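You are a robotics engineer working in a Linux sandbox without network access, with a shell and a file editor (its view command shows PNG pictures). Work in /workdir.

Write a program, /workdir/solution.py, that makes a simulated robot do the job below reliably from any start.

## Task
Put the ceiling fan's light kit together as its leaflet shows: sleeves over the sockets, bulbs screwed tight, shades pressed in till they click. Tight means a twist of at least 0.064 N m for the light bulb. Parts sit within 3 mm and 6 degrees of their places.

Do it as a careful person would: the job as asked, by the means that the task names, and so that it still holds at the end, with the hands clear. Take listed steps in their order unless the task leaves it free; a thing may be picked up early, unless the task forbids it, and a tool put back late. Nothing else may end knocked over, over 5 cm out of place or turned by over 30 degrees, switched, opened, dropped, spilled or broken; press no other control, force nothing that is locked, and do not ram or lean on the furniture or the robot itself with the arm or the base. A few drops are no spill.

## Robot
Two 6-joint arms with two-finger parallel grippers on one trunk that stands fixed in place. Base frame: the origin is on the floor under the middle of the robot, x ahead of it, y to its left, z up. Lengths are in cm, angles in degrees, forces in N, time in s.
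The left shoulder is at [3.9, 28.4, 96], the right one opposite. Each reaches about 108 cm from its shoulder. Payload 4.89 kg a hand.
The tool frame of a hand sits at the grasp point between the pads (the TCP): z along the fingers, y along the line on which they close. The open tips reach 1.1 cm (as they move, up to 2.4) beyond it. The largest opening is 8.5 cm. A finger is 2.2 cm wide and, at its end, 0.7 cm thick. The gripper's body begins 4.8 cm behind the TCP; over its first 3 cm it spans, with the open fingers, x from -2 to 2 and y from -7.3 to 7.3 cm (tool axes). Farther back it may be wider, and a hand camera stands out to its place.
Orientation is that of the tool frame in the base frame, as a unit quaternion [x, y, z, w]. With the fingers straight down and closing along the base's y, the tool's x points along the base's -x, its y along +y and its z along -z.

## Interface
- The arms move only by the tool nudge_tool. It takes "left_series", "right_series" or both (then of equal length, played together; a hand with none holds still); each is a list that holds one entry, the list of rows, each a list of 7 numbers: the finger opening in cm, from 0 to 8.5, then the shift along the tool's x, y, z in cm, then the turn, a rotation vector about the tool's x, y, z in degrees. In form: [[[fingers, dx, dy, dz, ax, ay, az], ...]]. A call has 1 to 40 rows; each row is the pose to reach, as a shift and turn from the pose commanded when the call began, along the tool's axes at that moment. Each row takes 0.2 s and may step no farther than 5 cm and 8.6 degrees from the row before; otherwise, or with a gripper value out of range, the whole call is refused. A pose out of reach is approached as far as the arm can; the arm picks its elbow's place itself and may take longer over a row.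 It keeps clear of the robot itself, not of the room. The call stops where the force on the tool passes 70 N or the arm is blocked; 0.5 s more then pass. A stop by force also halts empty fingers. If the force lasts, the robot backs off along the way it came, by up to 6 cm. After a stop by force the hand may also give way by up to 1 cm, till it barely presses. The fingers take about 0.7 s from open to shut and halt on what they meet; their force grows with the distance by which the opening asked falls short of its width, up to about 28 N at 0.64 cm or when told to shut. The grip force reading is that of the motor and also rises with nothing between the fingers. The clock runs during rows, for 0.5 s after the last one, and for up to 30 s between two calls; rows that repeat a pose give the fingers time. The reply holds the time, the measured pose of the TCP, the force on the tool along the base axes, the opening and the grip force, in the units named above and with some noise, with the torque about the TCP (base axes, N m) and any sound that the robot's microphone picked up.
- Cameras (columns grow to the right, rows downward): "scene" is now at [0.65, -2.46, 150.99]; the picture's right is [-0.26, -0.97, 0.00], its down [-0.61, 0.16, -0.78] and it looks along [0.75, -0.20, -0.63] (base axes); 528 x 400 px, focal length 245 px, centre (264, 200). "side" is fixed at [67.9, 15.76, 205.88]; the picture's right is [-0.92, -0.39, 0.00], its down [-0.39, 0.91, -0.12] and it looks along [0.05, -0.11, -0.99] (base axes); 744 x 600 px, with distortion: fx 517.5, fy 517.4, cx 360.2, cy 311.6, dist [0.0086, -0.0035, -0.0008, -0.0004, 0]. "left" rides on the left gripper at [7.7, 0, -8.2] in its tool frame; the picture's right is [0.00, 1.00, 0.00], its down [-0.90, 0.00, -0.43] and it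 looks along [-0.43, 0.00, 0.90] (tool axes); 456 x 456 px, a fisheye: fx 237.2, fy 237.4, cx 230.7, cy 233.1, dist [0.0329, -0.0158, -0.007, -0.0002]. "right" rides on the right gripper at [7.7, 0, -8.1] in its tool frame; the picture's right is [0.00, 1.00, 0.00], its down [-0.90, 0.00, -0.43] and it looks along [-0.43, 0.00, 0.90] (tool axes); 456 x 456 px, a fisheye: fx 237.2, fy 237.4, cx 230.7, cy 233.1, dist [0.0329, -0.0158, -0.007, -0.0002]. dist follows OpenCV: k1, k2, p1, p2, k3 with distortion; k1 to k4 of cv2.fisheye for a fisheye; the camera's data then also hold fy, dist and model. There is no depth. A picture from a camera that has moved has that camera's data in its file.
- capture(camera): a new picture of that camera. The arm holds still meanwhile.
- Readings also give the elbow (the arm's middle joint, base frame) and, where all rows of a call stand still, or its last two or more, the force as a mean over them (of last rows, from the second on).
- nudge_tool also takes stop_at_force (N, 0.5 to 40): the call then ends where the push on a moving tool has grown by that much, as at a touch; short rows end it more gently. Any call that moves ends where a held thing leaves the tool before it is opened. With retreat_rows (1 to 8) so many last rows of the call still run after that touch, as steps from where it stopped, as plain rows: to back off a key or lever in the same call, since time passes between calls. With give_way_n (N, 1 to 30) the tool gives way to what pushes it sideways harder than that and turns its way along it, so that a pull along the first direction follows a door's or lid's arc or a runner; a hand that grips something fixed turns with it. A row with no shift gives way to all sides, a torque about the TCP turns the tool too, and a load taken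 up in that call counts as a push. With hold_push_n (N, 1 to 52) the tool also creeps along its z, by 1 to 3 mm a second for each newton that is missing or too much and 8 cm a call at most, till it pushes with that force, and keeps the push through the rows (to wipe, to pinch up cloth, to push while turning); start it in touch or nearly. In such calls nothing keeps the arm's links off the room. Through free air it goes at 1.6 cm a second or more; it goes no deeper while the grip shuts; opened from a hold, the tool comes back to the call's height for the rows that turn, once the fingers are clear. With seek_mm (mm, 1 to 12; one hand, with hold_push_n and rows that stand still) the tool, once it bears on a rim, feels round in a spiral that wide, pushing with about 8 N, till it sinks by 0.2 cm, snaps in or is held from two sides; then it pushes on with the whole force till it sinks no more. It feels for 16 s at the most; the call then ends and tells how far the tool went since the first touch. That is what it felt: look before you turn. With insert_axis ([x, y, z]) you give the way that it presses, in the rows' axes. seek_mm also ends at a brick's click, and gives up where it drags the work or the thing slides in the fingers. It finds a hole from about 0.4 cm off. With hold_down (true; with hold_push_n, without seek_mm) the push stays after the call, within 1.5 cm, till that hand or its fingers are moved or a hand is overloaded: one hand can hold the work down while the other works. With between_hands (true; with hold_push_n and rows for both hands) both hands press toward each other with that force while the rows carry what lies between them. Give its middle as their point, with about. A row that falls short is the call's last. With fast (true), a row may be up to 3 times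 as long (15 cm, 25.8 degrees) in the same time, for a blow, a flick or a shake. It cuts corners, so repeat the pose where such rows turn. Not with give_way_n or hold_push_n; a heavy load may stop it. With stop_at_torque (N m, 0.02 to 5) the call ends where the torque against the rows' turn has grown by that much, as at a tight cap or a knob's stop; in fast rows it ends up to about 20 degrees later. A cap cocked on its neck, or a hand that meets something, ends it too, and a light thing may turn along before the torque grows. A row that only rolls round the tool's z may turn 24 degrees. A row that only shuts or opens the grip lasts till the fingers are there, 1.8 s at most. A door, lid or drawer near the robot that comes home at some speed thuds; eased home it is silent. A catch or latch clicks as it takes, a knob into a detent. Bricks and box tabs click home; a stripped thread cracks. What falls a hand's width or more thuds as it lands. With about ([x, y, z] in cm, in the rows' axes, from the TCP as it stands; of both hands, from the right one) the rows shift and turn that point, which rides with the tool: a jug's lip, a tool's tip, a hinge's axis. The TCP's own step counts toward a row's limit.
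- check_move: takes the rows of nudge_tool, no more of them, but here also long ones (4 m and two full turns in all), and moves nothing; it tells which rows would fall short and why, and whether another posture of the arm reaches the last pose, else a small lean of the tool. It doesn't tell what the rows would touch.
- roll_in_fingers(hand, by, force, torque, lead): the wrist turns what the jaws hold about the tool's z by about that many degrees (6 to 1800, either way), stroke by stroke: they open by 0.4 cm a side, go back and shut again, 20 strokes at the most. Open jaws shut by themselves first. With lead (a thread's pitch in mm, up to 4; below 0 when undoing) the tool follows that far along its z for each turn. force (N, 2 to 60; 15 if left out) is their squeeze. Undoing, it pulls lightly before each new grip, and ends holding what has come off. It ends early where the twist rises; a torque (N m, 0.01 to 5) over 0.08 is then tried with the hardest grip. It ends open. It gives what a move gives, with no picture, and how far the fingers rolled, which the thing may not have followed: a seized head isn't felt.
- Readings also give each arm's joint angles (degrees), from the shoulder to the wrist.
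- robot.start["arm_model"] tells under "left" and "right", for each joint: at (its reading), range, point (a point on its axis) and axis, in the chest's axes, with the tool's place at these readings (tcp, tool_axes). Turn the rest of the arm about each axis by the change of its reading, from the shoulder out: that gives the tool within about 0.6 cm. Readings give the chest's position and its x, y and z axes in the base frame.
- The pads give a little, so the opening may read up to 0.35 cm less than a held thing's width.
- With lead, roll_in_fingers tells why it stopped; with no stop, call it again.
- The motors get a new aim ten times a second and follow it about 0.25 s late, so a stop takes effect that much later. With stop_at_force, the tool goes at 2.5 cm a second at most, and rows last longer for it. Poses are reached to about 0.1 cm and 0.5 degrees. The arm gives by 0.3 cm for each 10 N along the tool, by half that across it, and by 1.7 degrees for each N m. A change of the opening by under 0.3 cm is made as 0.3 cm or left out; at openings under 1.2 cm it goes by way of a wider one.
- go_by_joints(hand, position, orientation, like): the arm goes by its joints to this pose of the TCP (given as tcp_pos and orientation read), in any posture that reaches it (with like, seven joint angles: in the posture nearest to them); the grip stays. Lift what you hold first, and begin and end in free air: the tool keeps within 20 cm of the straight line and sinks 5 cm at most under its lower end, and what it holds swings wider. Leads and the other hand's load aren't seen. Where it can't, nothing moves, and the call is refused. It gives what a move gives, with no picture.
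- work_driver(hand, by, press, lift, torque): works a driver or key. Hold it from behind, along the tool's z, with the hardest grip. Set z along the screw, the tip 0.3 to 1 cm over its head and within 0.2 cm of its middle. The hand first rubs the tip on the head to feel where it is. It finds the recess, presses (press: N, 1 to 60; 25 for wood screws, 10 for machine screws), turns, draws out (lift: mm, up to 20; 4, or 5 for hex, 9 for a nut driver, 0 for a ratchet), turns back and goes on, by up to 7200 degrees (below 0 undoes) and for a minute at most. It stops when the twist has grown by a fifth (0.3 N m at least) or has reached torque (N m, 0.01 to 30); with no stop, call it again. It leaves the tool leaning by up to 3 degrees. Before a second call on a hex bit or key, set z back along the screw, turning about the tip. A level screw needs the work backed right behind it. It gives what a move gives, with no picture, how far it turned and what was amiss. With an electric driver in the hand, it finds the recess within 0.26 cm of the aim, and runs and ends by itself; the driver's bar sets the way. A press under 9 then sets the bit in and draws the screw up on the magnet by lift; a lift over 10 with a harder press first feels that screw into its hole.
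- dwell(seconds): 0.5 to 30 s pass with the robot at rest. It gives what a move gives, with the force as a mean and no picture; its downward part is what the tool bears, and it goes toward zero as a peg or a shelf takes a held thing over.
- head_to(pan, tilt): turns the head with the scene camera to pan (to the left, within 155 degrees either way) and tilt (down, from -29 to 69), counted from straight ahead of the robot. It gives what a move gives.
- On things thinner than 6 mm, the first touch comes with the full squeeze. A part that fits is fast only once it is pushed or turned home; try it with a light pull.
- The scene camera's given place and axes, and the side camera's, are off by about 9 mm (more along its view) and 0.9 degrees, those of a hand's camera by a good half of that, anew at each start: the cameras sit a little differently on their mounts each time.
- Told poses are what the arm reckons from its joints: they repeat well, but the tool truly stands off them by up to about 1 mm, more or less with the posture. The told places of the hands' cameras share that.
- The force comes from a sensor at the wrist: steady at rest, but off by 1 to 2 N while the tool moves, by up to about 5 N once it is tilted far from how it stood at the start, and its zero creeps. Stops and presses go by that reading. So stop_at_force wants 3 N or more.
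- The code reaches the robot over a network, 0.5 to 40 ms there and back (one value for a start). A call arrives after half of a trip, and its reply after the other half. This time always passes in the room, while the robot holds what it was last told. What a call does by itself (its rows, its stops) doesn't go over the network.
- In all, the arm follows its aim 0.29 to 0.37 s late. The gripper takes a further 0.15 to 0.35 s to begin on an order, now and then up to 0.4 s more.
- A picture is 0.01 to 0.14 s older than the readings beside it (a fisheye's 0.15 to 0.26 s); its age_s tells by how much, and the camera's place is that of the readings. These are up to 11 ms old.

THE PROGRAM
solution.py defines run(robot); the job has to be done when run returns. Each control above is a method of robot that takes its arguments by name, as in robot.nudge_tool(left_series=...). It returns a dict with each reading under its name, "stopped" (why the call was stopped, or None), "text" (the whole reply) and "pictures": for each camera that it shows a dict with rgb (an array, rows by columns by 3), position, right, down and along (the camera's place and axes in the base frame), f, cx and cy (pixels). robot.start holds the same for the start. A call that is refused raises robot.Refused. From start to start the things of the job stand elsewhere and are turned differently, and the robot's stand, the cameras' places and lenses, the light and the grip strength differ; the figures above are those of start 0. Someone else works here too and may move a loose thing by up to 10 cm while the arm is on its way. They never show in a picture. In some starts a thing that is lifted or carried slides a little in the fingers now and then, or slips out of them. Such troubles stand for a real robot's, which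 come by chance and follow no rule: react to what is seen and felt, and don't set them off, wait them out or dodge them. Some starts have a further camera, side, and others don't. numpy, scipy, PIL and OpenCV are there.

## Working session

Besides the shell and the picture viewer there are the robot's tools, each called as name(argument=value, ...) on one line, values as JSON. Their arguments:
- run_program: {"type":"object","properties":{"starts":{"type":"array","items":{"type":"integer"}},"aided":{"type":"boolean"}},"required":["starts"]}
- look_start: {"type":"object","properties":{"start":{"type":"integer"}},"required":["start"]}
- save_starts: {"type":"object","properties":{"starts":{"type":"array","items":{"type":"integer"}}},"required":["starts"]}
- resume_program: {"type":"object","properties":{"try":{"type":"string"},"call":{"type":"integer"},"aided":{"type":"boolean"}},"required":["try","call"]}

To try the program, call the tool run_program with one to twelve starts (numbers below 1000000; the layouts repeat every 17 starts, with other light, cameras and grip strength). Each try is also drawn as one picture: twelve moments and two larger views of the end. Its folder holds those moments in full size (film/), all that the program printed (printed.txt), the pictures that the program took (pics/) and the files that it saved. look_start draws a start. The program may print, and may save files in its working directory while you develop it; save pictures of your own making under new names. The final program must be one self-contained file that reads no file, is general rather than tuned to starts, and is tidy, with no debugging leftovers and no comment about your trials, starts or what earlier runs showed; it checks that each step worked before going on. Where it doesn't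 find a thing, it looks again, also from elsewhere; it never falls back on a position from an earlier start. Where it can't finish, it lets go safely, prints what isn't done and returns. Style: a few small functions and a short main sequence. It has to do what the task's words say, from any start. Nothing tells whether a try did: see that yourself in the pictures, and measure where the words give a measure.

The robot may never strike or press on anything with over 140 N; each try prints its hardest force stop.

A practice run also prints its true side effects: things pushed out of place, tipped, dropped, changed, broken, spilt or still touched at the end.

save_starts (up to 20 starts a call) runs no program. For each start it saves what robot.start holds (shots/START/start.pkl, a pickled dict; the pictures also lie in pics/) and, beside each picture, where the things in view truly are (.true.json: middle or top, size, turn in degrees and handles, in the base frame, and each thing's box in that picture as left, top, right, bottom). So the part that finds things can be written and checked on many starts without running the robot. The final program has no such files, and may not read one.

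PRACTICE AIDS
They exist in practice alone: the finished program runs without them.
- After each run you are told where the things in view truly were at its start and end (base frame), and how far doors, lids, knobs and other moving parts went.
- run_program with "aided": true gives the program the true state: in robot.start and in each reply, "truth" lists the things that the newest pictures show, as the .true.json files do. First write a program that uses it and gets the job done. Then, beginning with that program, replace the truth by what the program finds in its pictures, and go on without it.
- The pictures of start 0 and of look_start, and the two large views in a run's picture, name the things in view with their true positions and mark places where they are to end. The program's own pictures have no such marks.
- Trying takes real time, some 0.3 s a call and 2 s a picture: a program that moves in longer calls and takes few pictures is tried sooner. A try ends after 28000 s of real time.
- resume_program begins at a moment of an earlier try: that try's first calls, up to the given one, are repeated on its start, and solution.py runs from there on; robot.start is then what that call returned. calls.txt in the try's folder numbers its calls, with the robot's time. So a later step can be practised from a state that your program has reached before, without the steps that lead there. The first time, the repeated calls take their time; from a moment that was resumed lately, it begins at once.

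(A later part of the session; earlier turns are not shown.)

```bash
cd /workdir; for r in 025_start17 025_start4; do echo == $r; grep -E "^>>" runs/$r/log.txt | grep -vE "^>> (shade|bulb|sleeve) " | cut -c1-210; done
```

```text
== 025_start17
>> calibrated 33 0.23 [0.43 0.17 -0.33] [-0.19 0.49 0.01] [[87.87 -19.38 93.28] [77.26 -9.91 93.33] [74.37 -23.82 93.28]]
>> leaflet [75.23 17.70 0.01] 0.76
>> chosen sleeve 0 1.30 0 [69.33 10.17]
>> refind sleeve [69.33 10.17] [-0.01 0.03] 0.87
>> refind sleeve [69.32 10.20] [-0.03 0.04] 0.76
>> fitter [-0.01 0.03 -0.02] 2.75 3.00
>> lowered 4.01 3.95 stopped in row 2 (right hand): it sank and bears again, or is held from two sides; the commanded pose is now the measured one
>> fitter [0.00 -0.09 -0.03] 2.62 3.00
>> on socket 1 [-0.03 -0.01] 0.73
>> chosen sleeve 1 1.30 0 [70.89 16.07]
>> refind sleeve [70.89 16.07] [0.00 0.03] 0.89
>> refind sleeve [70.89 16.10] [-0.02 -0.00] 0.56
>> fitter [0.06 0.07 0.04] 2.65 3.00
>> lowered 6.03 3.95 stopped in row 2 (right hand): it sank and bears again, or is held from two sides; the commanded pose is now the measured one
>> fitter [-0.05 -0.07 0.05] 2.14 3.00
>> on socket 1 [0.00 -0.09] 0.52
>> chosen sleeve 2 -1.65 50 [100.37 14.85]
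>> hand over 0.58 37.50 [96.48 9.04] 1.30
>> refind sleeve [100.37 14.85] [0.39 1.04] 0.86
>> lowered 0.02 0.00 stopped in row 16 (left hand): the force on the tool changed by as much as was asked; the commanded pose now lies on the row's line, as far along as the tool got
>> refind sleeve [96.48 9.04] [0.06 -0.04] 0.97
>> refind sleeve [96.54 9.00] [0.04 -0.03] 0.95
>> fitter [0.03 0.08 -0.06] 2.30 3.00
>> lowered 4.02 3.95 stopped in row 2 (right hand): it sank and bears again, or is held from two sides; the commanded pose is now the measured one
>> fitter [-0.06 -0.07 -0.02] 2.59 3.00
>> on socket 1 [0.01 0.05] 0.91
>> chosen bulb 0 1.30 0 [71.45 3.77]
>> refind bulb [71.45 3.77] [-0.02 -0.02] 0.84
>> refind bulb [71.43 3.76] [0.02 0.04] 0.77
>> fitter [0.02 0.02 -0.04] 2.32 3.00
>> lowered 7.01 6.90 stopped in row 2 (right hand): it sank and bears again, or is held from two sides; the commanded pose is now the measured one
>> on socket 2 [0.08 -0.09] 0.79
>> screw 0 75.00 120
>> TIGHT 1082.22 0.53
>> chosen bulb 1 1.30 0 [77.88 2.73]
>> refind bulb [77.88 2.73] [-0.05 -0.01] 0.83
>> refind bulb [77.83 2.72] [0.01 0.01] 0.75
>> fitter [0.03 -0.01 -0.31] 2.11 3.00
>> lowered 7.02 6.90 stopped in row 2 (right hand): it sank and bears again, or is held from two sides; the commanded pose is now the measured one
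>> on socket 2 [0.05 0.07] 0.75
>> screw 0 75.00 120
>> TIGHT 1078.99 0.53
>> chosen bulb 2 1.30 5 [84.28 1.71]
>> refind bulb [84.28 1.71] [0.02 0.03] 0.83
>> refind bulb [84.30 1.74] [-0.02 -0.00] 0.74
>> fitter [-0.13 -0.10 -0.05] 1.36 3.00
>> lowered 7.02 6.90 stopped in row 2 (right hand): it sank and bears again, or is held from two sides; the commanded pose is now the measured one
>> on socket 2 [0.05 -0.22] 0.79
>> screw 0 75.00 120
>> TIGHT 1077.70 0.51
>> chosen shade 0 1.30 33 [74.75 -38.33]
>> refind shade [74.75 -38.33] [-0.03 0.04] 0.95
>> refind shade [74.72 -38.28] [0.11 -0.01] 0.96
>> fitter [-0.17 -0.36 0.17] 2.14 3.00
>> sag [0.07 0.01 -0.11] 0.49
>> lowered 4.11 4.15 stopped in row 2 (right hand): it sank and bears again, or is held from two sides; the commanded pose is now the measured one
>> on socket 3 [0.01 0.04] 0.94
>> pressed True 0.88 0
>> chosen shade 1 1.30 33 [74.57 -53.16]
>> refind shade [74.57 -53.16] [-0.08 0.03] 0.95
>> refind shade [74.49 -53.12] [0.05 0.01] 0.97
>> fitter [-0.08 -0.00 -0.04] 0.70 1.84
>> sag [0.04 -0.07 0.02] 0.48
>> lowered 4.12 4.15 stopped in row 2 (right hand): it sank and bears again, or is held from two sides; the commanded pose is now the measured one
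>> on socket 3 [0.08 -0.07] 0.95
>> pressed False -7.73 0
>> on socket 3 [-0.12 0.04] 0.87
>> pressed False -8.85 -0.12
>> on socket 3 [-0.13 0.14] 0.87
>> pressed False -7.62 -0.24
>> on socket 3 [-0.12 0.14] 0.86
>> pressed False 0.12 -0.36
>> survey 1.97 [[87.47 -20.21] [77.22 -10.21] [73.72 -23.96]]
>> stage 3 0.86
>> leaflet [77.70 17.23 0.05] 0.80
>> on socket 3 [0.02 -0.10] 0.94
>> pressed True 1.37 0
>> chosen shade 2 1.30 33 [94.25 -37.25]
>> refind shade [94.25 -37.25] [0.01 0.00] 0.96
>> refind shade [94.25 -37.24] [0.07 0.02] 0.95
>> fitter [0.01 -0.03 0.07] 1.40 3.00
>> sag [0.07 -0.07 -0.14] 0.49
>> lowered 4.14 4.15 stopped in row 2 (right hand): it sank and bears again, or is held from two sides; the commanded pose is now the measured one
>> on socket 3 [0.07 -0.02] 0.98
>> pressed True -2.39 0
== 025_start4
>> calibrated 32 0.25 [-0.06 0.06 -0.19] [-0.14 0.04 -0.06] [[89.67 -18.08 93.38] [78.44 -9.35 93.42] [76.50 -23.43 93.32]]
>> leaflet [82.47 16.13 0.10] 0.80
>> chosen sleeve 0 1.30 0 [71.31 14.26]
>> refind sleeve [71.31 14.26] [0.01 -0.01] 0.83
>> refind sleeve [71.31 14.25] [-0.07 0.01] 0.64
>> fitter [-0.02 0.05 0.00] 2.04 3.00
>> lowered 6.00 3.95 stopped in row 2 (right hand): it sank and bears again, or is held from two sides; the commanded pose is now the measured one
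>> fitter [0.00 -0.08 -0.04] 2.52 3.00
>> on socket 1 [-0.02 -0.01] 0.62
>> chosen sleeve 1 1.30 10 [80.21 13.03]
>> refind sleeve [80.21 13.03] [-0.03 0.04] 0.87
>> refind sleeve [80.18 13.07] [0.02 -0.05] 0.57
>> fitter [0.01 0.03 0.00] 2.53 3.00
>> lowered 5.97 3.95 stopped in row 2 (right hand): it sank and bears again, or is held from two sides; the commanded pose is now the measured one
>> fitter [-0.02 -0.05 0.06] 2.19 3.00
>> on socket 1 [-0.03 -0.04] 0.57
>> chosen sleeve 2 1.30 30 [98.17 0.52]
>> refind sleeve [98.17 0.52] [0.03 0.03] 0.91
>> refind sleeve [98.21 0.55] [-0.04 -0.01] 0.84
>> fitter [0.07 0.04 -0.06] 1.78 2.56
>> lowered 4.05 3.95 stopped in row 2 (right hand): it sank and bears again, or is held from two sides; the commanded pose is now the measured one
>> fitter [-0.02 -0.03 0.04] 2.12 3.00
>> on socket 1 [-0.01 -0.07] 0.70
>> chosen bulb 0 1.30 5 [73.61 4.78]
>> refind bulb [73.61 4.78] [-0.02 -0.03] 0.83
>> refind bulb [73.59 4.75] [0.03 0.09] 0.77
>> fitter [-0.02 -0.07 -0.03] 2.26 3.00
>> lowered 7.04 6.90 stopped in row 2 (right hand): it sank and bears again, or is held from two sides; the commanded pose is now the measured one
>> on socket 2 [0.03 -0.70] 0.84
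>> screw 5 75.00 120
>> TIGHT 1083.07 0.46
>> chosen bulb 1 1.30 0 [80.06 5.53]
>> refind bulb [80.06 5.53] [0.01 -0.02] 0.81
>> refind bulb [80.07 5.51] [-0.01 0.02] 0.76
>> fitter [0.25 -0.45 -0.47] 2.10 3.00
>> lowered 7.04 6.90 None
>> on socket 2 [0.10 -0.13] 0.76
>> screw 0 75.00 120
>> TIGHT 1081.85 0.52
>> chosen bulb 2 1.30 15 [86.53 6.25]
>> refind bulb [86.53 6.25] [0.00 -0.04] 0.82
>> refind bulb [86.53 6.21] [0.08 0.11] 0.72
>> fitter [0.01 -0.24 -0.25] 1.34 3.00
>> lowered 6.95 6.90 stopped in row 2 (right hand): it sank and bears again, or is held from two sides; the commanded pose is now the measured one
>> on socket 2 [-0.02 -0.14] 0.76
>> screw 0 75.00 120
>> TIGHT 1079.52 0.51
>> chosen shade 0 1.30 33 [77.01 -37.07]
>> refind shade [77.01 -37.07] [-0.01 -0.01] 0.92
>> refind shade [77.00 -37.08] [0.03 0.04] 0.94
>> fitter [0.10 -0.24 -0.09] 2.11 3.00
>> sag [0.07 -0.07 0.03] 0.43
>> lowered 4.25 4.15 stopped in row 2 (right hand): it sank and bears again, or is held from two sides; the commanded pose is now the measured one
>> on socket 3 [0.05 0.01] 0.94
>> pressed False -8.22 0
>> on socket 3 [0.00 0.05] 0.94
>> pressed False -7.25 -0.12
>> on socket 3 [-0.14 0.15] 0.89
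>> pressed False -0.97 -0.24
>> on socket 3 [-0.01 0.06] 0.94
>> pressed False -0.29 -0.26
>> survey 1.76 [[89.89 -19.99] [79.39 -9.99] [76.14 -23.74]]
>> stage 3 0.82
>> leaflet [82.36 16.06 0.09] 0.79
>> on socket 3 [-0.01 0.10] 0.94
>> pressed True -0.60 0
>> chosen shade 1 1.30 33 [81.64 -53.15]
>> refind shade [81.64 -53.15] [-0.01 -0.01] 0.94
>> refind shade [81.63 -53.16] [-0.23 0.31] 0.04
>> refind shade [81.63 -53.16] [0.29 -0.38] 0.05
>> survey 1.95 [[89.80 -19.91] [79.55 -10.16] [76.30 -23.91]]
>> stage 3 0.02
>> leaflet [82.47 16.07 0.10] 0.77
>> chosen shade 1 1.30 33 [80.58 -42.63]
>> refind shade [80.58 -42.63] [0.01 0.00] 0.93
>> refind shade [80.58 -42.63] [0.01 -0.01] 0.93
>> fitter [-0.18 0.02 -0.10] 0.80 1.95
>> sag [0.06 -0.07 0.10] 0.45
>> lowered 4.29 4.15 stopped in row 17 (right hand): the force on the tool changed by as much as was asked; the commanded pose now lies on the row's line, as far along as the tool got
>> on socket 3 [0.11 0.02] 0.95
>> pressed True 2.13 0
>> chosen shade 2 1.30 33 [92.99 -37.06]
>> refind shade [92.99 -37.06] [0.06 -0.01] 0.93
>> refind shade [93.05 -37.07] [0.00 -0.02] 0.94
>> fitter [0.12 0.02 0.11] 1.52 3.00
>> sag [0.07 -0.07 -0.01] 0.35
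>> lowered 4.16 4.15 stopped in row 17 (right hand): the force on the tool changed by as much as was asked; the commanded pose now lies on the row's line, as far along as the tool got
>> on socket 3 [0.02 -0.05] 0.96
>> pressed True -4.43 0
```

View /workdir/runs/025_start17/film.png

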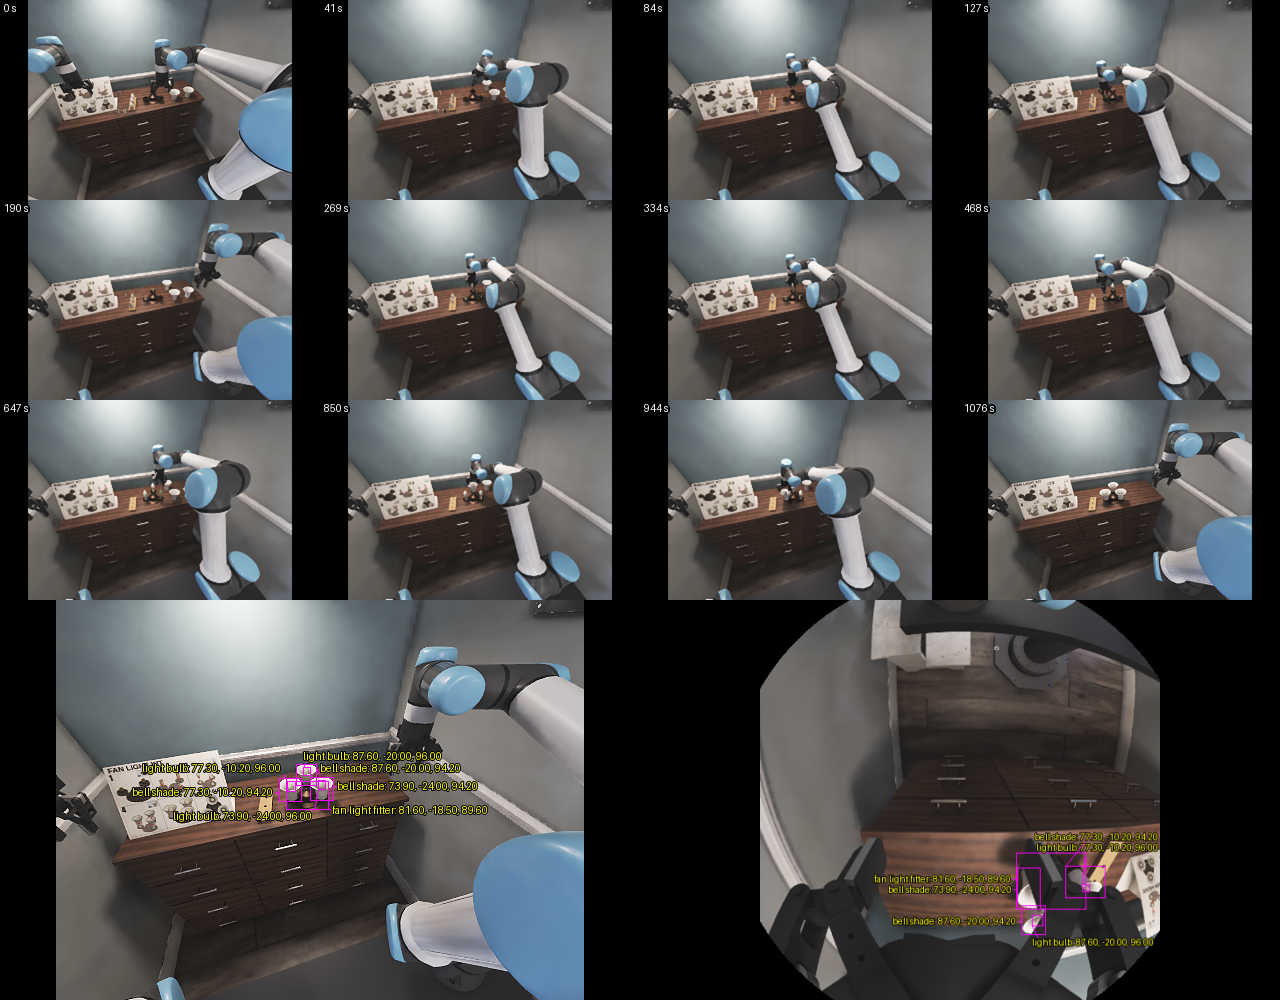

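```bash
cd /workdir; L=runs/025_start17/log.txt; grep -E "^[0-9]+ t[0-9]+ l " $L | cut -c1-150; echo; n=$(grep -n "TIGHT" $L | head -1 | cut -d: -f1); sed -n "$((n-34)),$((n))p" $L | grep -v "^   " | cut -c1-170
```

```text
1 t2 l park/go [44.98 41.98 118.99] zyz [  0 180   0] F [ 0.2 -0.2 -0.1] tw 0.00 w 8.51 
71 t150 l hand_over/hover/go [94.20 9.26 117.03] zyz [ 10 143   0] F [-0.5 -1.6  0.2] tw -0.03 w 8.51 
72 t152 l hand_over/hover/go [95.39 8.83 101.74] zyz [ 10 143   0] F [-0.3 -1.7  0.6] tw -0.06 w 8.51 
73 t154 l take/hover/go [99.25 14.68 101.76] zyz [ 10 143   0] F [-0.4 -1.5  0.5] tw -0.03 w 4.03 
75 t156 l hand_over/take/go [99.21 14.65 93.03] zyz [ 10 142   0] F [-0.6 -1.7  0.7] tw -0.05 w 4.03 
76 t159 l hand_over/take/go [99.30 14.63 90.05] zyz [ 10 142   0] F [-0.2 -1.8  0.7] tw -0.04 w 4.03 
77 t161 l take/grip/shift [99.30 14.63 90.07] zyz [ 10 142   0] F [-0.5 -1.6  0.6] tw -0.04 w 2.41 
78 t162 l hand_over/take/go [99.24 14.64 93.09] zyz [ 10 143   0] F [-0.5 -1.9 -0.3] tw -0.02 w 2.41 
79 t164 l set_down/hover/go [99.27 14.64 101.69] zyz [ 10 143   0] F [-0.1 -1.4 -0.1] tw -0.03 w 2.41 
80 t166 l set_down/hover/go [95.31 8.81 101.76] zyz [ 10 143   0] F [-0.6 -1.3  0.7] tw -0.01 w 2.41 
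81 t168 l hand_over/set_down/go [95.39 8.90 92.51] zyz [ 10 142   0] F [-0.2 -1.3  0.9] tw -0.04 w 2.41 
82 t172 l set_down/lower/shift [95.37 8.89 90.07] zyz [ 10 142   0] F [-0.3 -1.5  1.6] tw -0.04 w 2.41  the force on the tool changed by as much as wa
83 t174 l let_go/grip/shift [95.37 8.89 90.07] zyz [ 10 142   0] F [-0.7 -1.7  0.9] tw -0.03 w 4.0 
84 t175 l set_down/let_go/go [92.93 8.44 93.19] zyz [ 10 142   0] F [-0.3 -1.5  0.5] tw -0.01 w 4.0 
85 t177 l let_go/grip/shift [92.93 8.44 93.19] zyz [ 10 142   0] F [-0.4 -1.4  0.3] tw -0.01 w 5.51 
86 t178 l back_off/let_go/go [90.55 7.98 96.38] zyz [ 10 142   0] F [-0.2 -1.7  0.2] tw -0.01 w 5.51 
87 t180 l back_off/hover/go [90.58 7.99 101.76] zyz [ 10 142   0] F [-0.5 -1.6  0.5] tw -0.02 w 5.51 
88 t182 l back_off/hover/go [90.46 -4.06 101.70] zyz [ 10 142   0] F [-0.1 -1.4  0.6] tw -0.05 w 5.51 
89 t184 l back_off/hover/go [87.57 -2.46 117.00] zyz [ 10 142   0] F [-0.6 -1.5  0.3] tw -0.01 w 5.51 
90 t185 l back_off/hover/go [87.45 -2.44 117.02] zyz [ 10 142   0] F [-0.3 -2.   0.6] tw -0.02 w 5.51 
91 t190 l hand_over/park/go [45.21 42.17 119.09] zyz [ 90 180  90] F [-0.3 -0.4 -0.4] tw 0.01 w 5.51 

168 t393 r screw_bulb/grip/shift [87.95 -19.57 96.82] zyz [ -4 178  -4] F [-0.3  0.3  0.6] tw 0.01 w 4.96 
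169 t396 r install/screw_bulb/shift [87.95 -19.57 96.82] zyz [ 69 178  -6] F [-0.3  0.7 -0.3] tw 0.02 w 4.96 
170 t398 r screw_bulb/grip/shift [87.92 -19.56 96.84] zyz [ 69 178  -6] F [-1.1  0.9  0.2] tw -0.01 w 3.44 
171 t399 r screw_bulb/stroke/shift [87.92 -19.56 96.84] zyz [ 58 178 -12] F [0.1 0.6 0.1] tw 0.08 w 3.44  the torque grew by the amount asked; the commanded pose is now t
172 t400 r screw_bulb/creep/shift [87.92 -19.56 96.84] zyz [ 57 178 -11] F [-0.1  0.6  0.1] tw -0.10 w 3.44 
173 t402 r screw_bulb/creep/shift [87.92 -19.56 96.84] zyz [ 57 178 -10] F [ 0.   0.4 -0.1] tw -0.10 w 3.44 
174 t403 r screw_bulb/creep/shift [87.92 -19.56 96.83] zyz [ 56 178 -10] F [ 0.1  0.6 -0.3] tw -0.13 w 3.44 
175 t404 r screw_bulb/creep/shift [87.92 -19.56 96.83] zyz [ 55 178  -9] F [-0.1  0.3  0. ] tw -0.11 w 3.44 
176 t405 r screw_bulb/creep/shift [87.92 -19.57 96.83] zyz [ 54 178  -8] F [0.  0.1 0.1] tw -0.13 w 3.44 
177 t406 r screw_bulb/creep/shift [87.92 -19.57 96.83] zyz [ 50 178 -11] F [ 0.3  0.2 -0.2] tw -0.13 w 3.44 
178 t407 r screw_bulb/creep/shift [87.92 -19.57 96.83] zyz [ 49 178 -10] F [-0.2  0.1  0.3] tw -0.14 w 3.44 
179 t408 r screw_bulb/creep/shift [87.92 -19.57 96.83] zyz [ 49 178  -9] F [-0.6  0.4 -0.1] tw -0.12 w 3.44 
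180 t409 r screw_bulb/creep/shift [87.92 -19.57 96.83] zyz [ 48 178  -9] F [-0.5  0.3 -0.1] tw -0.42 w 3.44 
181 t411 r screw_bulb/grip/shift [87.92 -19.57 96.83] zyz [ 48 178  -8] F [-0.4  0.2  0. ] tw -0.01 w 4.96 
182 t412 r install/screw_bulb/shift [87.91 -19.57 96.82] zyz [ 69 178  -5] F [-0.6  0.  -0.4] tw -0.00 w 4.96 
183 t414 r screw_bulb/grip/shift [87.91 -19.57 96.83] zyz [ 69 178  -5] F [-0.1 -0.2  0.4] tw -0.01 w 3.44 
184 t415 r screw_bulb/creep/shift [87.90 -19.60 96.83] zyz [ 65 178  -8] F [-1.5 -1.5  0.1] tw -0.54 w 3.44 
>> TIGHT 1082.22 0.53
```

```bash
cd /workdir; L=runs/025_start4/log.txt; a=$(grep -n "on socket 3" $L | head -1 | cut -d: -f1); b=$(grep -n "pressed True" $L | head -1 | cut -d: -f1); sed -n "${a},${b}p" $L | grep -E "press|socket|shade \[" | sed -E 's/ zyz.*F /  /; s/tw .* w [0-9.]+//; s/click_shade\///' | cut -c1-110
```

```text
>> on socket 3 [0.05 0.01] 0.94
       t bulb [89.7, -19.8, 96.0] 0  shade [89.8, -19.8, 94.3] 0
335 t804 r press/shift [90.58 -19.76 100.92]  [0.1 0.7 0.5]  
       t bulb [89.7, -19.8, 96.0] 0  shade [89.8, -19.8, 94.3] 0
336 t807 r press/shift [90.53 -19.79 100.08]  [0.1 0.9 1.6]   the force on the tool changed by as much as was 
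       t bulb [89.7, -19.8, 96.0] 0  shade [89.8, -19.8, 94.3] 0
337 t808 r press/shift [90.52 -19.82 100.05]  [0.4 0.7 5. ]  
       t bulb [89.8, -19.8, 96.0] 0  shade [89.8, -19.8, 94.3] 0
338 t809 r press/shift [90.56 -19.87 99.97]  [ 0.8 -0.2  7.3]  
       t bulb [89.8, -19.8, 96.0] 0  shade [89.7, -19.8, 94.3] 0
339 t810 r press/shift [90.55 -19.88 99.91]  [ 0.1 -0.8  9.4]  
       t bulb [89.8, -19.8, 96.0] 0  shade [89.7, -19.8, 94.3] 0
340 t811 r press/shift [90.57 -19.91 99.86]  [ 1.6 -1.3 12. ]  
       t bulb [89.8, -19.8, 96.0] 0  shade [89.7, -19.8, 94.3] 0
341 t812 r press/shift [90.55 -19.97 99.77]  [ 1.9 -2.7 13.9]  
       t bulb [89.7, -19.8, 96.0] 0  shade [89.7, -19.8, 94.3] 0
342 t814 r press/shift [90.60 -20.00 99.66]  [ 1.9 -4.3 17.2]  
       t bulb [89.7, -19.8, 96.0] 0  shade [89.7, -19.7, 94.3] 0
343 t815 r press/shift [90.56 -19.81 99.18]  [ 0.2 -1.1 14.2]  
       t bulb [89.7, -19.8, 96.0] 0  shade [89.7, -19.8, 94.3] 0
344 t816 r press/shift [90.52 -19.91 99.10]  [ 1.6 -2.2 16.8]  
       t bulb [89.7, -19.8, 96.0] 0  shade [89.7, -19.8, 94.3] 1
345 t817 r press/shift [90.55 -19.90 99.03]  [ 2.3 -1.8 19.5]  
       t bulb [89.7, -19.8, 96.0] 0  shade [89.7, -19.8, 94.2] 1
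346 t818 r press/shift [90.53 -19.88 99.02]  [ 2.2 -1.4 22.3]  
       t bulb [89.7, -19.8, 96.0] 0  shade [89.7, -19.8, 94.2] 1
347 t819 r press/shift [90.56 -19.90 98.99]  [ 3.4 -2.  26.1]  
       t bulb [89.7, -19.8, 96.0] 0  shade [89.7, -19.8, 94.2] 1
348 t820 r press/shift [90.61 -19.97 98.95]  [ 3.  -2.8 29.2]  
       t bulb [89.7, -19.8, 96.0] 0  shade [89.7, -19.8, 94.3] 1
349 t822 r press/shift [90.58 -19.96 98.93]  [ 3.5 -3.1 32.8]  
       t bulb [89.7, -19.8, 96.0] 0  shade [89.7, -19.8, 94.3] 1
350 t823 r press/shift [90.62 -20.00 98.91]  [ 1.8 -3.2 35.1]  
       t bulb [89.7, -19.8, 96.0] 0  shade [89.7, -19.8, 94.3] 1
351 t824 r press/shift [90.61 -19.95 98.90]  [ 2.9 -3.9 38.5]  
       t bulb [89.7, -19.8, 96.0] 0  shade [89.7, -19.8, 94.2] 1
352 t825 r press/shift [90.58 -19.99 98.87]  [ 4.3 -3.4 42.9]  
       t bulb [89.7, -19.8, 96.0] 0  shade [89.7, -19.8, 94.3] 1
353 t826 r press/shift [90.59 -19.98 98.85]  [ 3.3 -4.7 45.9]  
       t bulb [89.8, -19.8, 96.0] 0  shade [89.7, -19.8, 94.2] 1
>> pressed False -8.22 0
       t bulb [89.7, -19.8, 96.0] 0  shade [89.7, -19.8, 94.3] 1
>> on socket 3 [0.00 0.05] 0.94
       t bulb [89.7, -19.8, 96.0] 0  shade [89.7, -19.8, 94.3] 0
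360 t835 r press/shift [90.48 -19.87 100.97]  [0.1 0.3 0.7]  
       t bulb [89.7, -19.8, 96.0] 0  shade [89.7, -19.8, 94.3] 0
361 t838 r press/shift [90.47 -19.86 100.07]  [0.1 1.  2. ]   the force on the tool changed by as much as was 
       t bulb [89.7, -19.8, 96.0] 0  shade [89.7, -19.8, 94.3] 0
362 t839 r press/shift [90.46 -19.89 100.03]  [0.4 0.5 4.7]  
       t bulb [89.7, -19.8, 96.0] 0  shade [89.7, -19.8, 94.4] 0
363 t840 r press/shift [90.48 -19.94 99.97]  [ 0.6 -0.2  7.2]  
       t bulb [89.7, -19.8, 96.0] 0  shade [89.7, -19.8, 94.3] 0
364 t841 r press/shift [90.47 -19.93 99.94]  [ 1.8 -1.3 10.4]  
       t bulb [89.7, -19.8, 96.0] 0  shade [89.7, -19.7, 94.3] 0
365 t842 r press/shift [90.50 -20.05 99.85]  [ 1.5 -3.1 13.3]  
       t bulb [89.7, -19.8, 96.0] 0  shade [89.7, -19.7, 94.3] 0
366 t844 r press/shift [90.48 -20.09 99.80]  [ 1.6 -3.9 15.7]  
       t bulb [89.7, -19.8, 96.0] 0  shade [89.7, -19.7, 94.3] 1
367 t845 r press/shift [90.49 -20.15 99.74]  [ 1.4 -4.8 17.8]  
       t bulb [89.7, -19.8, 96.0] 0  shade [89.7, -19.8, 94.3] 1
368 t846 r press/shift [90.56 -20.12 99.58]  [ 2.4 -4.7 20.5]  
       t bulb [89.7, -19.8, 96.0] 0  shade [89.7, -19.6, 94.2] 0
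369 t847 r press/shift [90.55 -20.11 99.56]  [ 3.8 -5.4 23.3]  
       t bulb [89.7, -19.8, 96.0] 0  shade [89.7, -19.6, 94.2] 0
>> pressed False -7.25 -0.12
       t bulb [89.7, -19.8, 96.0] 0  shade [89.7, -19.7, 94.2] 0
>> on socket 3 [-0.14 0.15] 0.89
       t bulb [89.7, -19.8, 96.0] 0  shade [89.7, -19.7, 94.2] 0
375 t855 r press/shift [90.43 -19.85 100.92]  [0.3 1.1 0.3]  
       t bulb [89.7, -19.8, 96.0] 0  shade [89.7, -19.7, 94.2] 0
376 t858 r press/shift [90.46 -19.88 99.88]  [0.5 0.6 1.2]   the force on the tool changed by as much as was a
       t bulb [89.7, -19.8, 96.0] 0  shade [89.7, -19.7, 94.2] 0
377 t859 r press/shift [90.47 -19.94 99.82]  [ 1.3 -0.5  2.9]  
       t bulb [89.7, -19.8, 96.0] 0  shade [89.7, -19.7, 94.2] 0
378 t860 r press/shift [90.47 -19.93 99.74]  [ 0.6 -1.8  6.3]  
       t bulb [89.7, -19.8, 96.0] 0  shade [89.7, -19.6, 94.2] 0
379 t861 r press/shift [90.50 -20.01 99.60]  [ 1.2 -1.7  8.2]  
       t bulb [89.7, -19.8, 96.0] 0  shade [89.7, -19.6, 94.2] 0
380 t862 r press/shift [90.41 -19.94 98.91]  [ 0.3 -0.1  0.5]  
       t bulb [89.7, -19.8, 96.0] 0  shade [89.8, -19.2, 94.6] 6
381 t864 r press/shift [90.43 -19.96 98.68]  [0.3 0.1 1.2]  
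       t bulb [89.7, -19.8, 96.0] 0  shade [89.8, -19.2, 94.7] 7
>> pressed False -0.97 -0.24
       t bulb [89.7, -19.7, 96.0] 0  shade [89.7, -19.8, 94.3] 0
>> on socket 3 [-0.01 0.06] 0.94
       t bulb [89.7, -19.7, 96.0] 0  shade [89.7, -19.8, 94.3] 0
387 t872 r press/shift [90.55 -19.94 100.90]  [0.3 0.3 0.7]  
       t bulb [89.7, -19.7, 96.0] 0  shade [89.7, -19.8, 94.3] 0
388 t874 r press/shift [90.58 -20.03 99.92]  [ 0.8 -0.1  1.6]   the force on the tool changed by as much as wa
       t bulb [89.7, -19.7, 96.0] 0  shade [89.7, -19.7, 94.3] 0
389 t876 r press/shift [90.60 -20.00 99.90]  [ 0.9 -1.8  3.6]  
       t bulb [89.7, -19.7, 96.0] 0  shade [89.7, -19.7, 94.3] 0
390 t877 r press/shift [90.55 -20.04 99.83]  [ 2.  -1.   6.8]  
       t bulb [89.7, -19.7, 96.0] 0  shade [89.7, -19.7, 94.3] 0
391 t878 r press/shift [90.58 -20.03 99.79]  [ 0.8 -2.5  9.3]  
       t bulb [89.7, -19.7, 96.0] 0  shade [89.7, -19.7, 94.3] 0
392 t879 r press/shift [90.55 -20.08 99.75]  [ 2.  -2.8 12.7]  
       t bulb [89.7, -19.7, 96.0] 0  shade [89.7, -19.7, 94.3] 0
393 t880 r press/shift [90.57 -20.02 98.72]  [ 0.3 -0.1  0.6]  
       t bulb [89.7, -19.7, 96.0] 0  shade [89.8, -19.3, 94.6] 6
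394 t881 r press/shift [90.55 -20.01 98.48]  [0.3 0.  1.7]  
       t bulb [89.7, -19.7, 96.0] 0  shade [89.8, -19.1, 94.7] 8
>> pressed False -0.29 -0.26
       t bulb [89.7, -19.7, 96.0] 0  shade [89.7, -19.8, 94.3] 0
       t bulb [89.7, -19.7, 96.0] 0  shade [89.7, -19.8, 94.3] 0
       t bulb [89.7, -19.7, 96.0] 0  shade [89.7, -19.8, 94.3] 0
>> on socket 3 [-0.01 0.10] 0.94
       t bulb [89.7, -19.7, 96.0] 0  shade [89.7, -19.8, 94.3] 0
417 t919 r press/shift [90.54 -19.76 100.93]  [0.3 0.7 0.2]  
       t bulb [89.7, -19.7, 96.0] 0  shade [89.7, -19.8, 94.3] 0
418 t921 r press/shift [90.54 -19.77 100.08]  [0.5 0.9 1.8]   the force on the tool changed by as much as was 
       t bulb [89.7, -19.7, 96.0] 0  shade [89.7, -19.8, 94.3] 0
419 t923 r press/shift [90.53 -19.79 100.04]  [0.4 0.4 4.9]  
       t bulb [89.7, -19.7, 96.0] 0  shade [89.7, -19.8, 94.3] 0
420 t924 r press/shift [90.54 -19.88 99.97]  [ 1.  -0.3  7.6]  
       t bulb [89.7, -19.7, 96.0] 0  shade [89.7, -19.8, 94.3] 0
421 t925 r press/shift [90.57 -19.89 99.93]  [ 0.9 -1.2  9.6]  
       t bulb [89.7, -19.7, 96.0] 0  shade [89.7, -19.7, 94.3] 0
422 t926 r press/shift [90.57 -19.96 99.86]  [ 2.7 -2.6 13.1]  
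       t bulb [89.7, -19.7, 96.0] 0  shade [89.7, -19.7, 94.3] 0
423 t927 r press/shift [90.56 -19.92 99.81]  [ 2.5 -2.9 15. ]  
       t bulb [89.7, -19.7, 96.0] 0  shade [89.7, -19.7, 94.3] 0
424 t928 r press/shift [90.59 -20.00 99.60]  [ 2.5 -3.8 16.5]  
       t bulb [89.7, -19.7, 96.0] 0  shade [89.7, -19.7, 94.3] 0
425 t930 r press/shift [90.53 -19.82 99.13]  [-0.1  0.   2.3]   the held thing left the tool; the commanded po
       t bulb [89.7, -19.7, 96.0] 0  shade [89.7, -19.7, 94.2] 0
>> pressed True -0.60 0
```

```bash
cd /workdir && ls && wc -l src/*.py && cat src/a_motion.py src/b_plan.py
```

```text
__pycache__
build.sh
dev
old
pics
runs
shots
solution.py
src
start0
summ.py
   87 src/a_motion.py
   58 src/b_plan.py
  161 src/c_see.py
  150 src/d_scene.py
  360 src/e_job.py
   32 src/z_debug.py
  848 total
"""Assemble the ceiling fan's light kit: three sleeves, three bulbs, three shades.

Lengths are in cm and angles in degrees. Heights of parts count from the dresser's top.
"""
from itertools import product
from typing import NamedTuple

import cv2
import numpy as np
from scipy.ndimage import map_coordinates, maximum_filter
from scipy.optimize import least_squares, minimize
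from scipy.spatial.transform import Rotation as Rot

UP = np.array([0.0, 0.0, 1.0])
FINGERS_DOWN = Rot.from_quat([0, 1, 0, 0])


class Setback(Exception):
    """A step did not work; the scene has to be looked at again."""


# ---------------------------------------------------------------- moving a hand

def unit(v):
    return v / np.linalg.norm(v, axis=-1, keepdims=True)


def tool(azimuth, tilt, roll=0):
    """Fingers down, swung by tilt towards azimuth. Without roll they close along a level line."""
    return Rot.from_euler('ZYZ', np.stack(np.broadcast_arrays(azimuth, 180 - tilt, roll), -1), degrees=True)


def swing_twist(R):
    turn = R * FINGERS_DOWN.inv()
    twist = 2 * np.arctan2(*turn.as_quat(canonical=True)[2:])
    return (turn * Rot.from_rotvec(-twist * UP)).as_rotvec() + twist * UP


def from_swing_twist(s):
    return Rot.from_rotvec(s * (1 - UP)) * Rot.from_rotvec(s * UP) * FINGERS_DOWN


class Hand:
    def __init__(self, robot, side):
        self.robot, self.side, self.sounds, self.mount = robot, side, [], np.zeros(6)
        self.base = np.array(robot.start['arm_model'][side]['point'][0]) + robot.start['chest position']
        self.read(robot.start)
        self.gap, self.load = min(self.width, 8.5), None

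    def read(self, reply):
        self.pos = np.array(reply[self.side + '_tcp_pos'])
        self.R = Rot.from_quat(reply[self.side + '_orientation'])
        self.force = np.array(reply[self.side + '_ft_force'])
        self.twist = self.R.inv().apply(reply[self.side + '_wrist_torque'])[2]
        self.width = reply[self.side + '_finger_gap']
        self.sounds += [line for line in reply.get('text', '').splitlines() if line.startswith('heard')]
        return reply.get('stopped') or ''

    def play(self, shifts, turns, **options):
        rows = np.c_[np.full(len(shifts), self.gap), shifts, turns].round(3).tolist()
        return self.read(self.robot.nudge_tool(**{self.side + '_series': [rows]}, **options))

    def go(self, pos, R=None, step=3.5, **options):
        """Move through free air to a pose. Turns keep the camera away from the wrist's end stop."""
        R = self.R if R is None else R
        start, change = swing_twist(self.R), swing_twist(R) - swing_twist(self.R)
        n = int(max(np.linalg.norm(pos - self.pos) / step, np.degrees(np.linalg.norm(change)) / 7)) + 1
        t = np.r_[np.arange(1, n + 1) / n, 1, 1][:40, None]
        turns = (self.R.inv() * from_swing_twist(start + t * change)).as_rotvec(degrees=True)
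        stopped = self.play(self.R.inv().apply(t * (pos - self.pos)), turns, **options)
        if 'left the tool' in stopped and not self.load or n > 39 and not stopped:
            return self.go(pos, R, step, **options)
        if stopped or np.linalg.norm(pos - self.pos) > 0.5:
            raise Setback(f'the {self.side} hand did not get there: {stopped}')

    def shift(self, by=0 * UP, turn=0, rows=1, rest=1, **options):
        """Shift from the commanded pose and turn about the vertical. Returns why it stopped, if it did."""
        t = np.r_[np.arange(1, rows + 1) / rows, np.ones(rest)][:, None]
        return self.play(t * self.R.inv().apply(by), t * self.R.inv().apply(turn * UP), **options)

    def look(self):
        return View(self.robot.capture(camera=self.side)['pictures'][self.side], self)

    def grip(self, gap):
        self.gap = gap
        self.shift()


# ---------------------------------------------------------------- reach and clearance

UPPER_ARM, FOREARM, SIDE_STEP, WRIST_LINK, HAND_LENGTH = 42.5, 39.2, 13.3, 10.0, 24.2


def arm_shape(hand, pos, axes):
    """Spare reach, wrist roll and centres of the balls (radius 4.1) that cover wrist and forearm."""
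    side, along = np.sign(hand.base[1]), axes[..., 2]
    wrist = pos - HAND_LENGTH * along
    x, y, _ = np.moveaxis(wrist - hand.base, -1, 0)
    heading = np.arctan2(y, x) + side * np.arcsin(SIDE_STEP / np.hypot(x, y))
    ahead = np.stack([np.cos(heading), np.sin(heading), 0 * x], -1)
    left = np.cross(UP, ahead)
    link = unit(np.cross(along, left))
    knee = wrist - WRIST_LINK * link
    out, high = ((knee - hand.base) * ahead).sum(-1), knee[..., 2] - hand.base[2]
    span = np.hypot(out, high)
    bend = np.clip((UPPER_ARM ** 2 + span ** 2 - FOREARM ** 2) / (2 * UPPER_ARM * span), -1, 1)
    rise = (np.arctan2(high, out) + np.arccos(bend))[..., None]
    elbow = hand.base + UPPER_ARM * (np.cos(rise) * ahead + np.sin(rise) * UP)
    cuff = knee + 12.7 * side * left
    balls = [wrist + k * along for k in (-2, 1, 4)] + [wrist - k * link for k in (5, 10, 12)]
    balls += [knee + k * side * left for k in (5, 9, 12, 14.7)] + [cuff + k * (elbow - cuff) for k in (.1, .2, .35, .5)]
    roll = np.degrees(np.arctan2((axes[..., 1] * link).sum(-1), -(axes[..., 0] * link).sum(-1)))
    return UPPER_ARM + FOREARM - span, roll, np.stack(balls, -2)


def hand_shape(gap):
    """Balls (x, y, z, radius in the tool frame) that cover gripper and camera."""
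    half, tip = gap / 2, 2.4 - 1.3 * (gap / 8.5) ** 2.5
    finger = [(x, half + 0.5, tip - back, 0.75) for x in (-0.5, 0.5) for back in (0.6, 1.8, 3.0)]
    finger += [(0, half + 1.5, tip - 4.6, 1.7), (0, 3.2 + 0.6 * half, tip - 6.8, 1.8), (0, 5.3, -7.8, 1.9), (0, 2.5, -6, 2.2)]
    body = [(0, 0, -7, 2.6), (0, 0, -12.5, 4.3), (0, 0, -16, 4), (-4, 0, -9.3, 1.9), (-4, 0, -11.3, 1.9),
            (8.3, 0, -9.8, 2), (5.5, 0, -11.2, 1)]
    return np.vstack([body, finger, np.array(finger) * [1, -1, 1, 1]])


def within_reach(hand, pos, R):
    """The place, drawn back towards the shoulder as far as the arm needs."""
    back = unit((hand.base - pos) * (1 - UP))
    for _ in range(4):
        pos = pos + np.clip(1.5 - arm_shape(hand, pos, R.as_matrix())[0], 0, 8)[..., None] * back
    return pos


def room(hand, scene, point, R, offset, gap):
    """Least clearance or spare reach of each orientation in R on the way down, till the tool's `offset` is at `point`."""
    axes, balls = R.as_matrix(), hand_shape(gap)
    least = np.full(len(axes), 1.3)
    for rise in (0, 3, 7, 11, 15):
        pos = point + rise * UP - R.apply(offset)
        pos = within_reach(hand, pos, R) if rise > 3 else pos
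        spare, roll, arm = arm_shape(hand, pos, axes)
        gripper = pos[:, None] + np.einsum('nij,kj->nki', axes, balls[:, :3])
        least = np.min([least, spare, (160 - abs(roll)) / 10, scene.distance(arm, point).min(1) - 4.1,
                        (scene.distance(gripper, point) - balls[:, 3]).min(1) + 0.4], 0)
    return least
```

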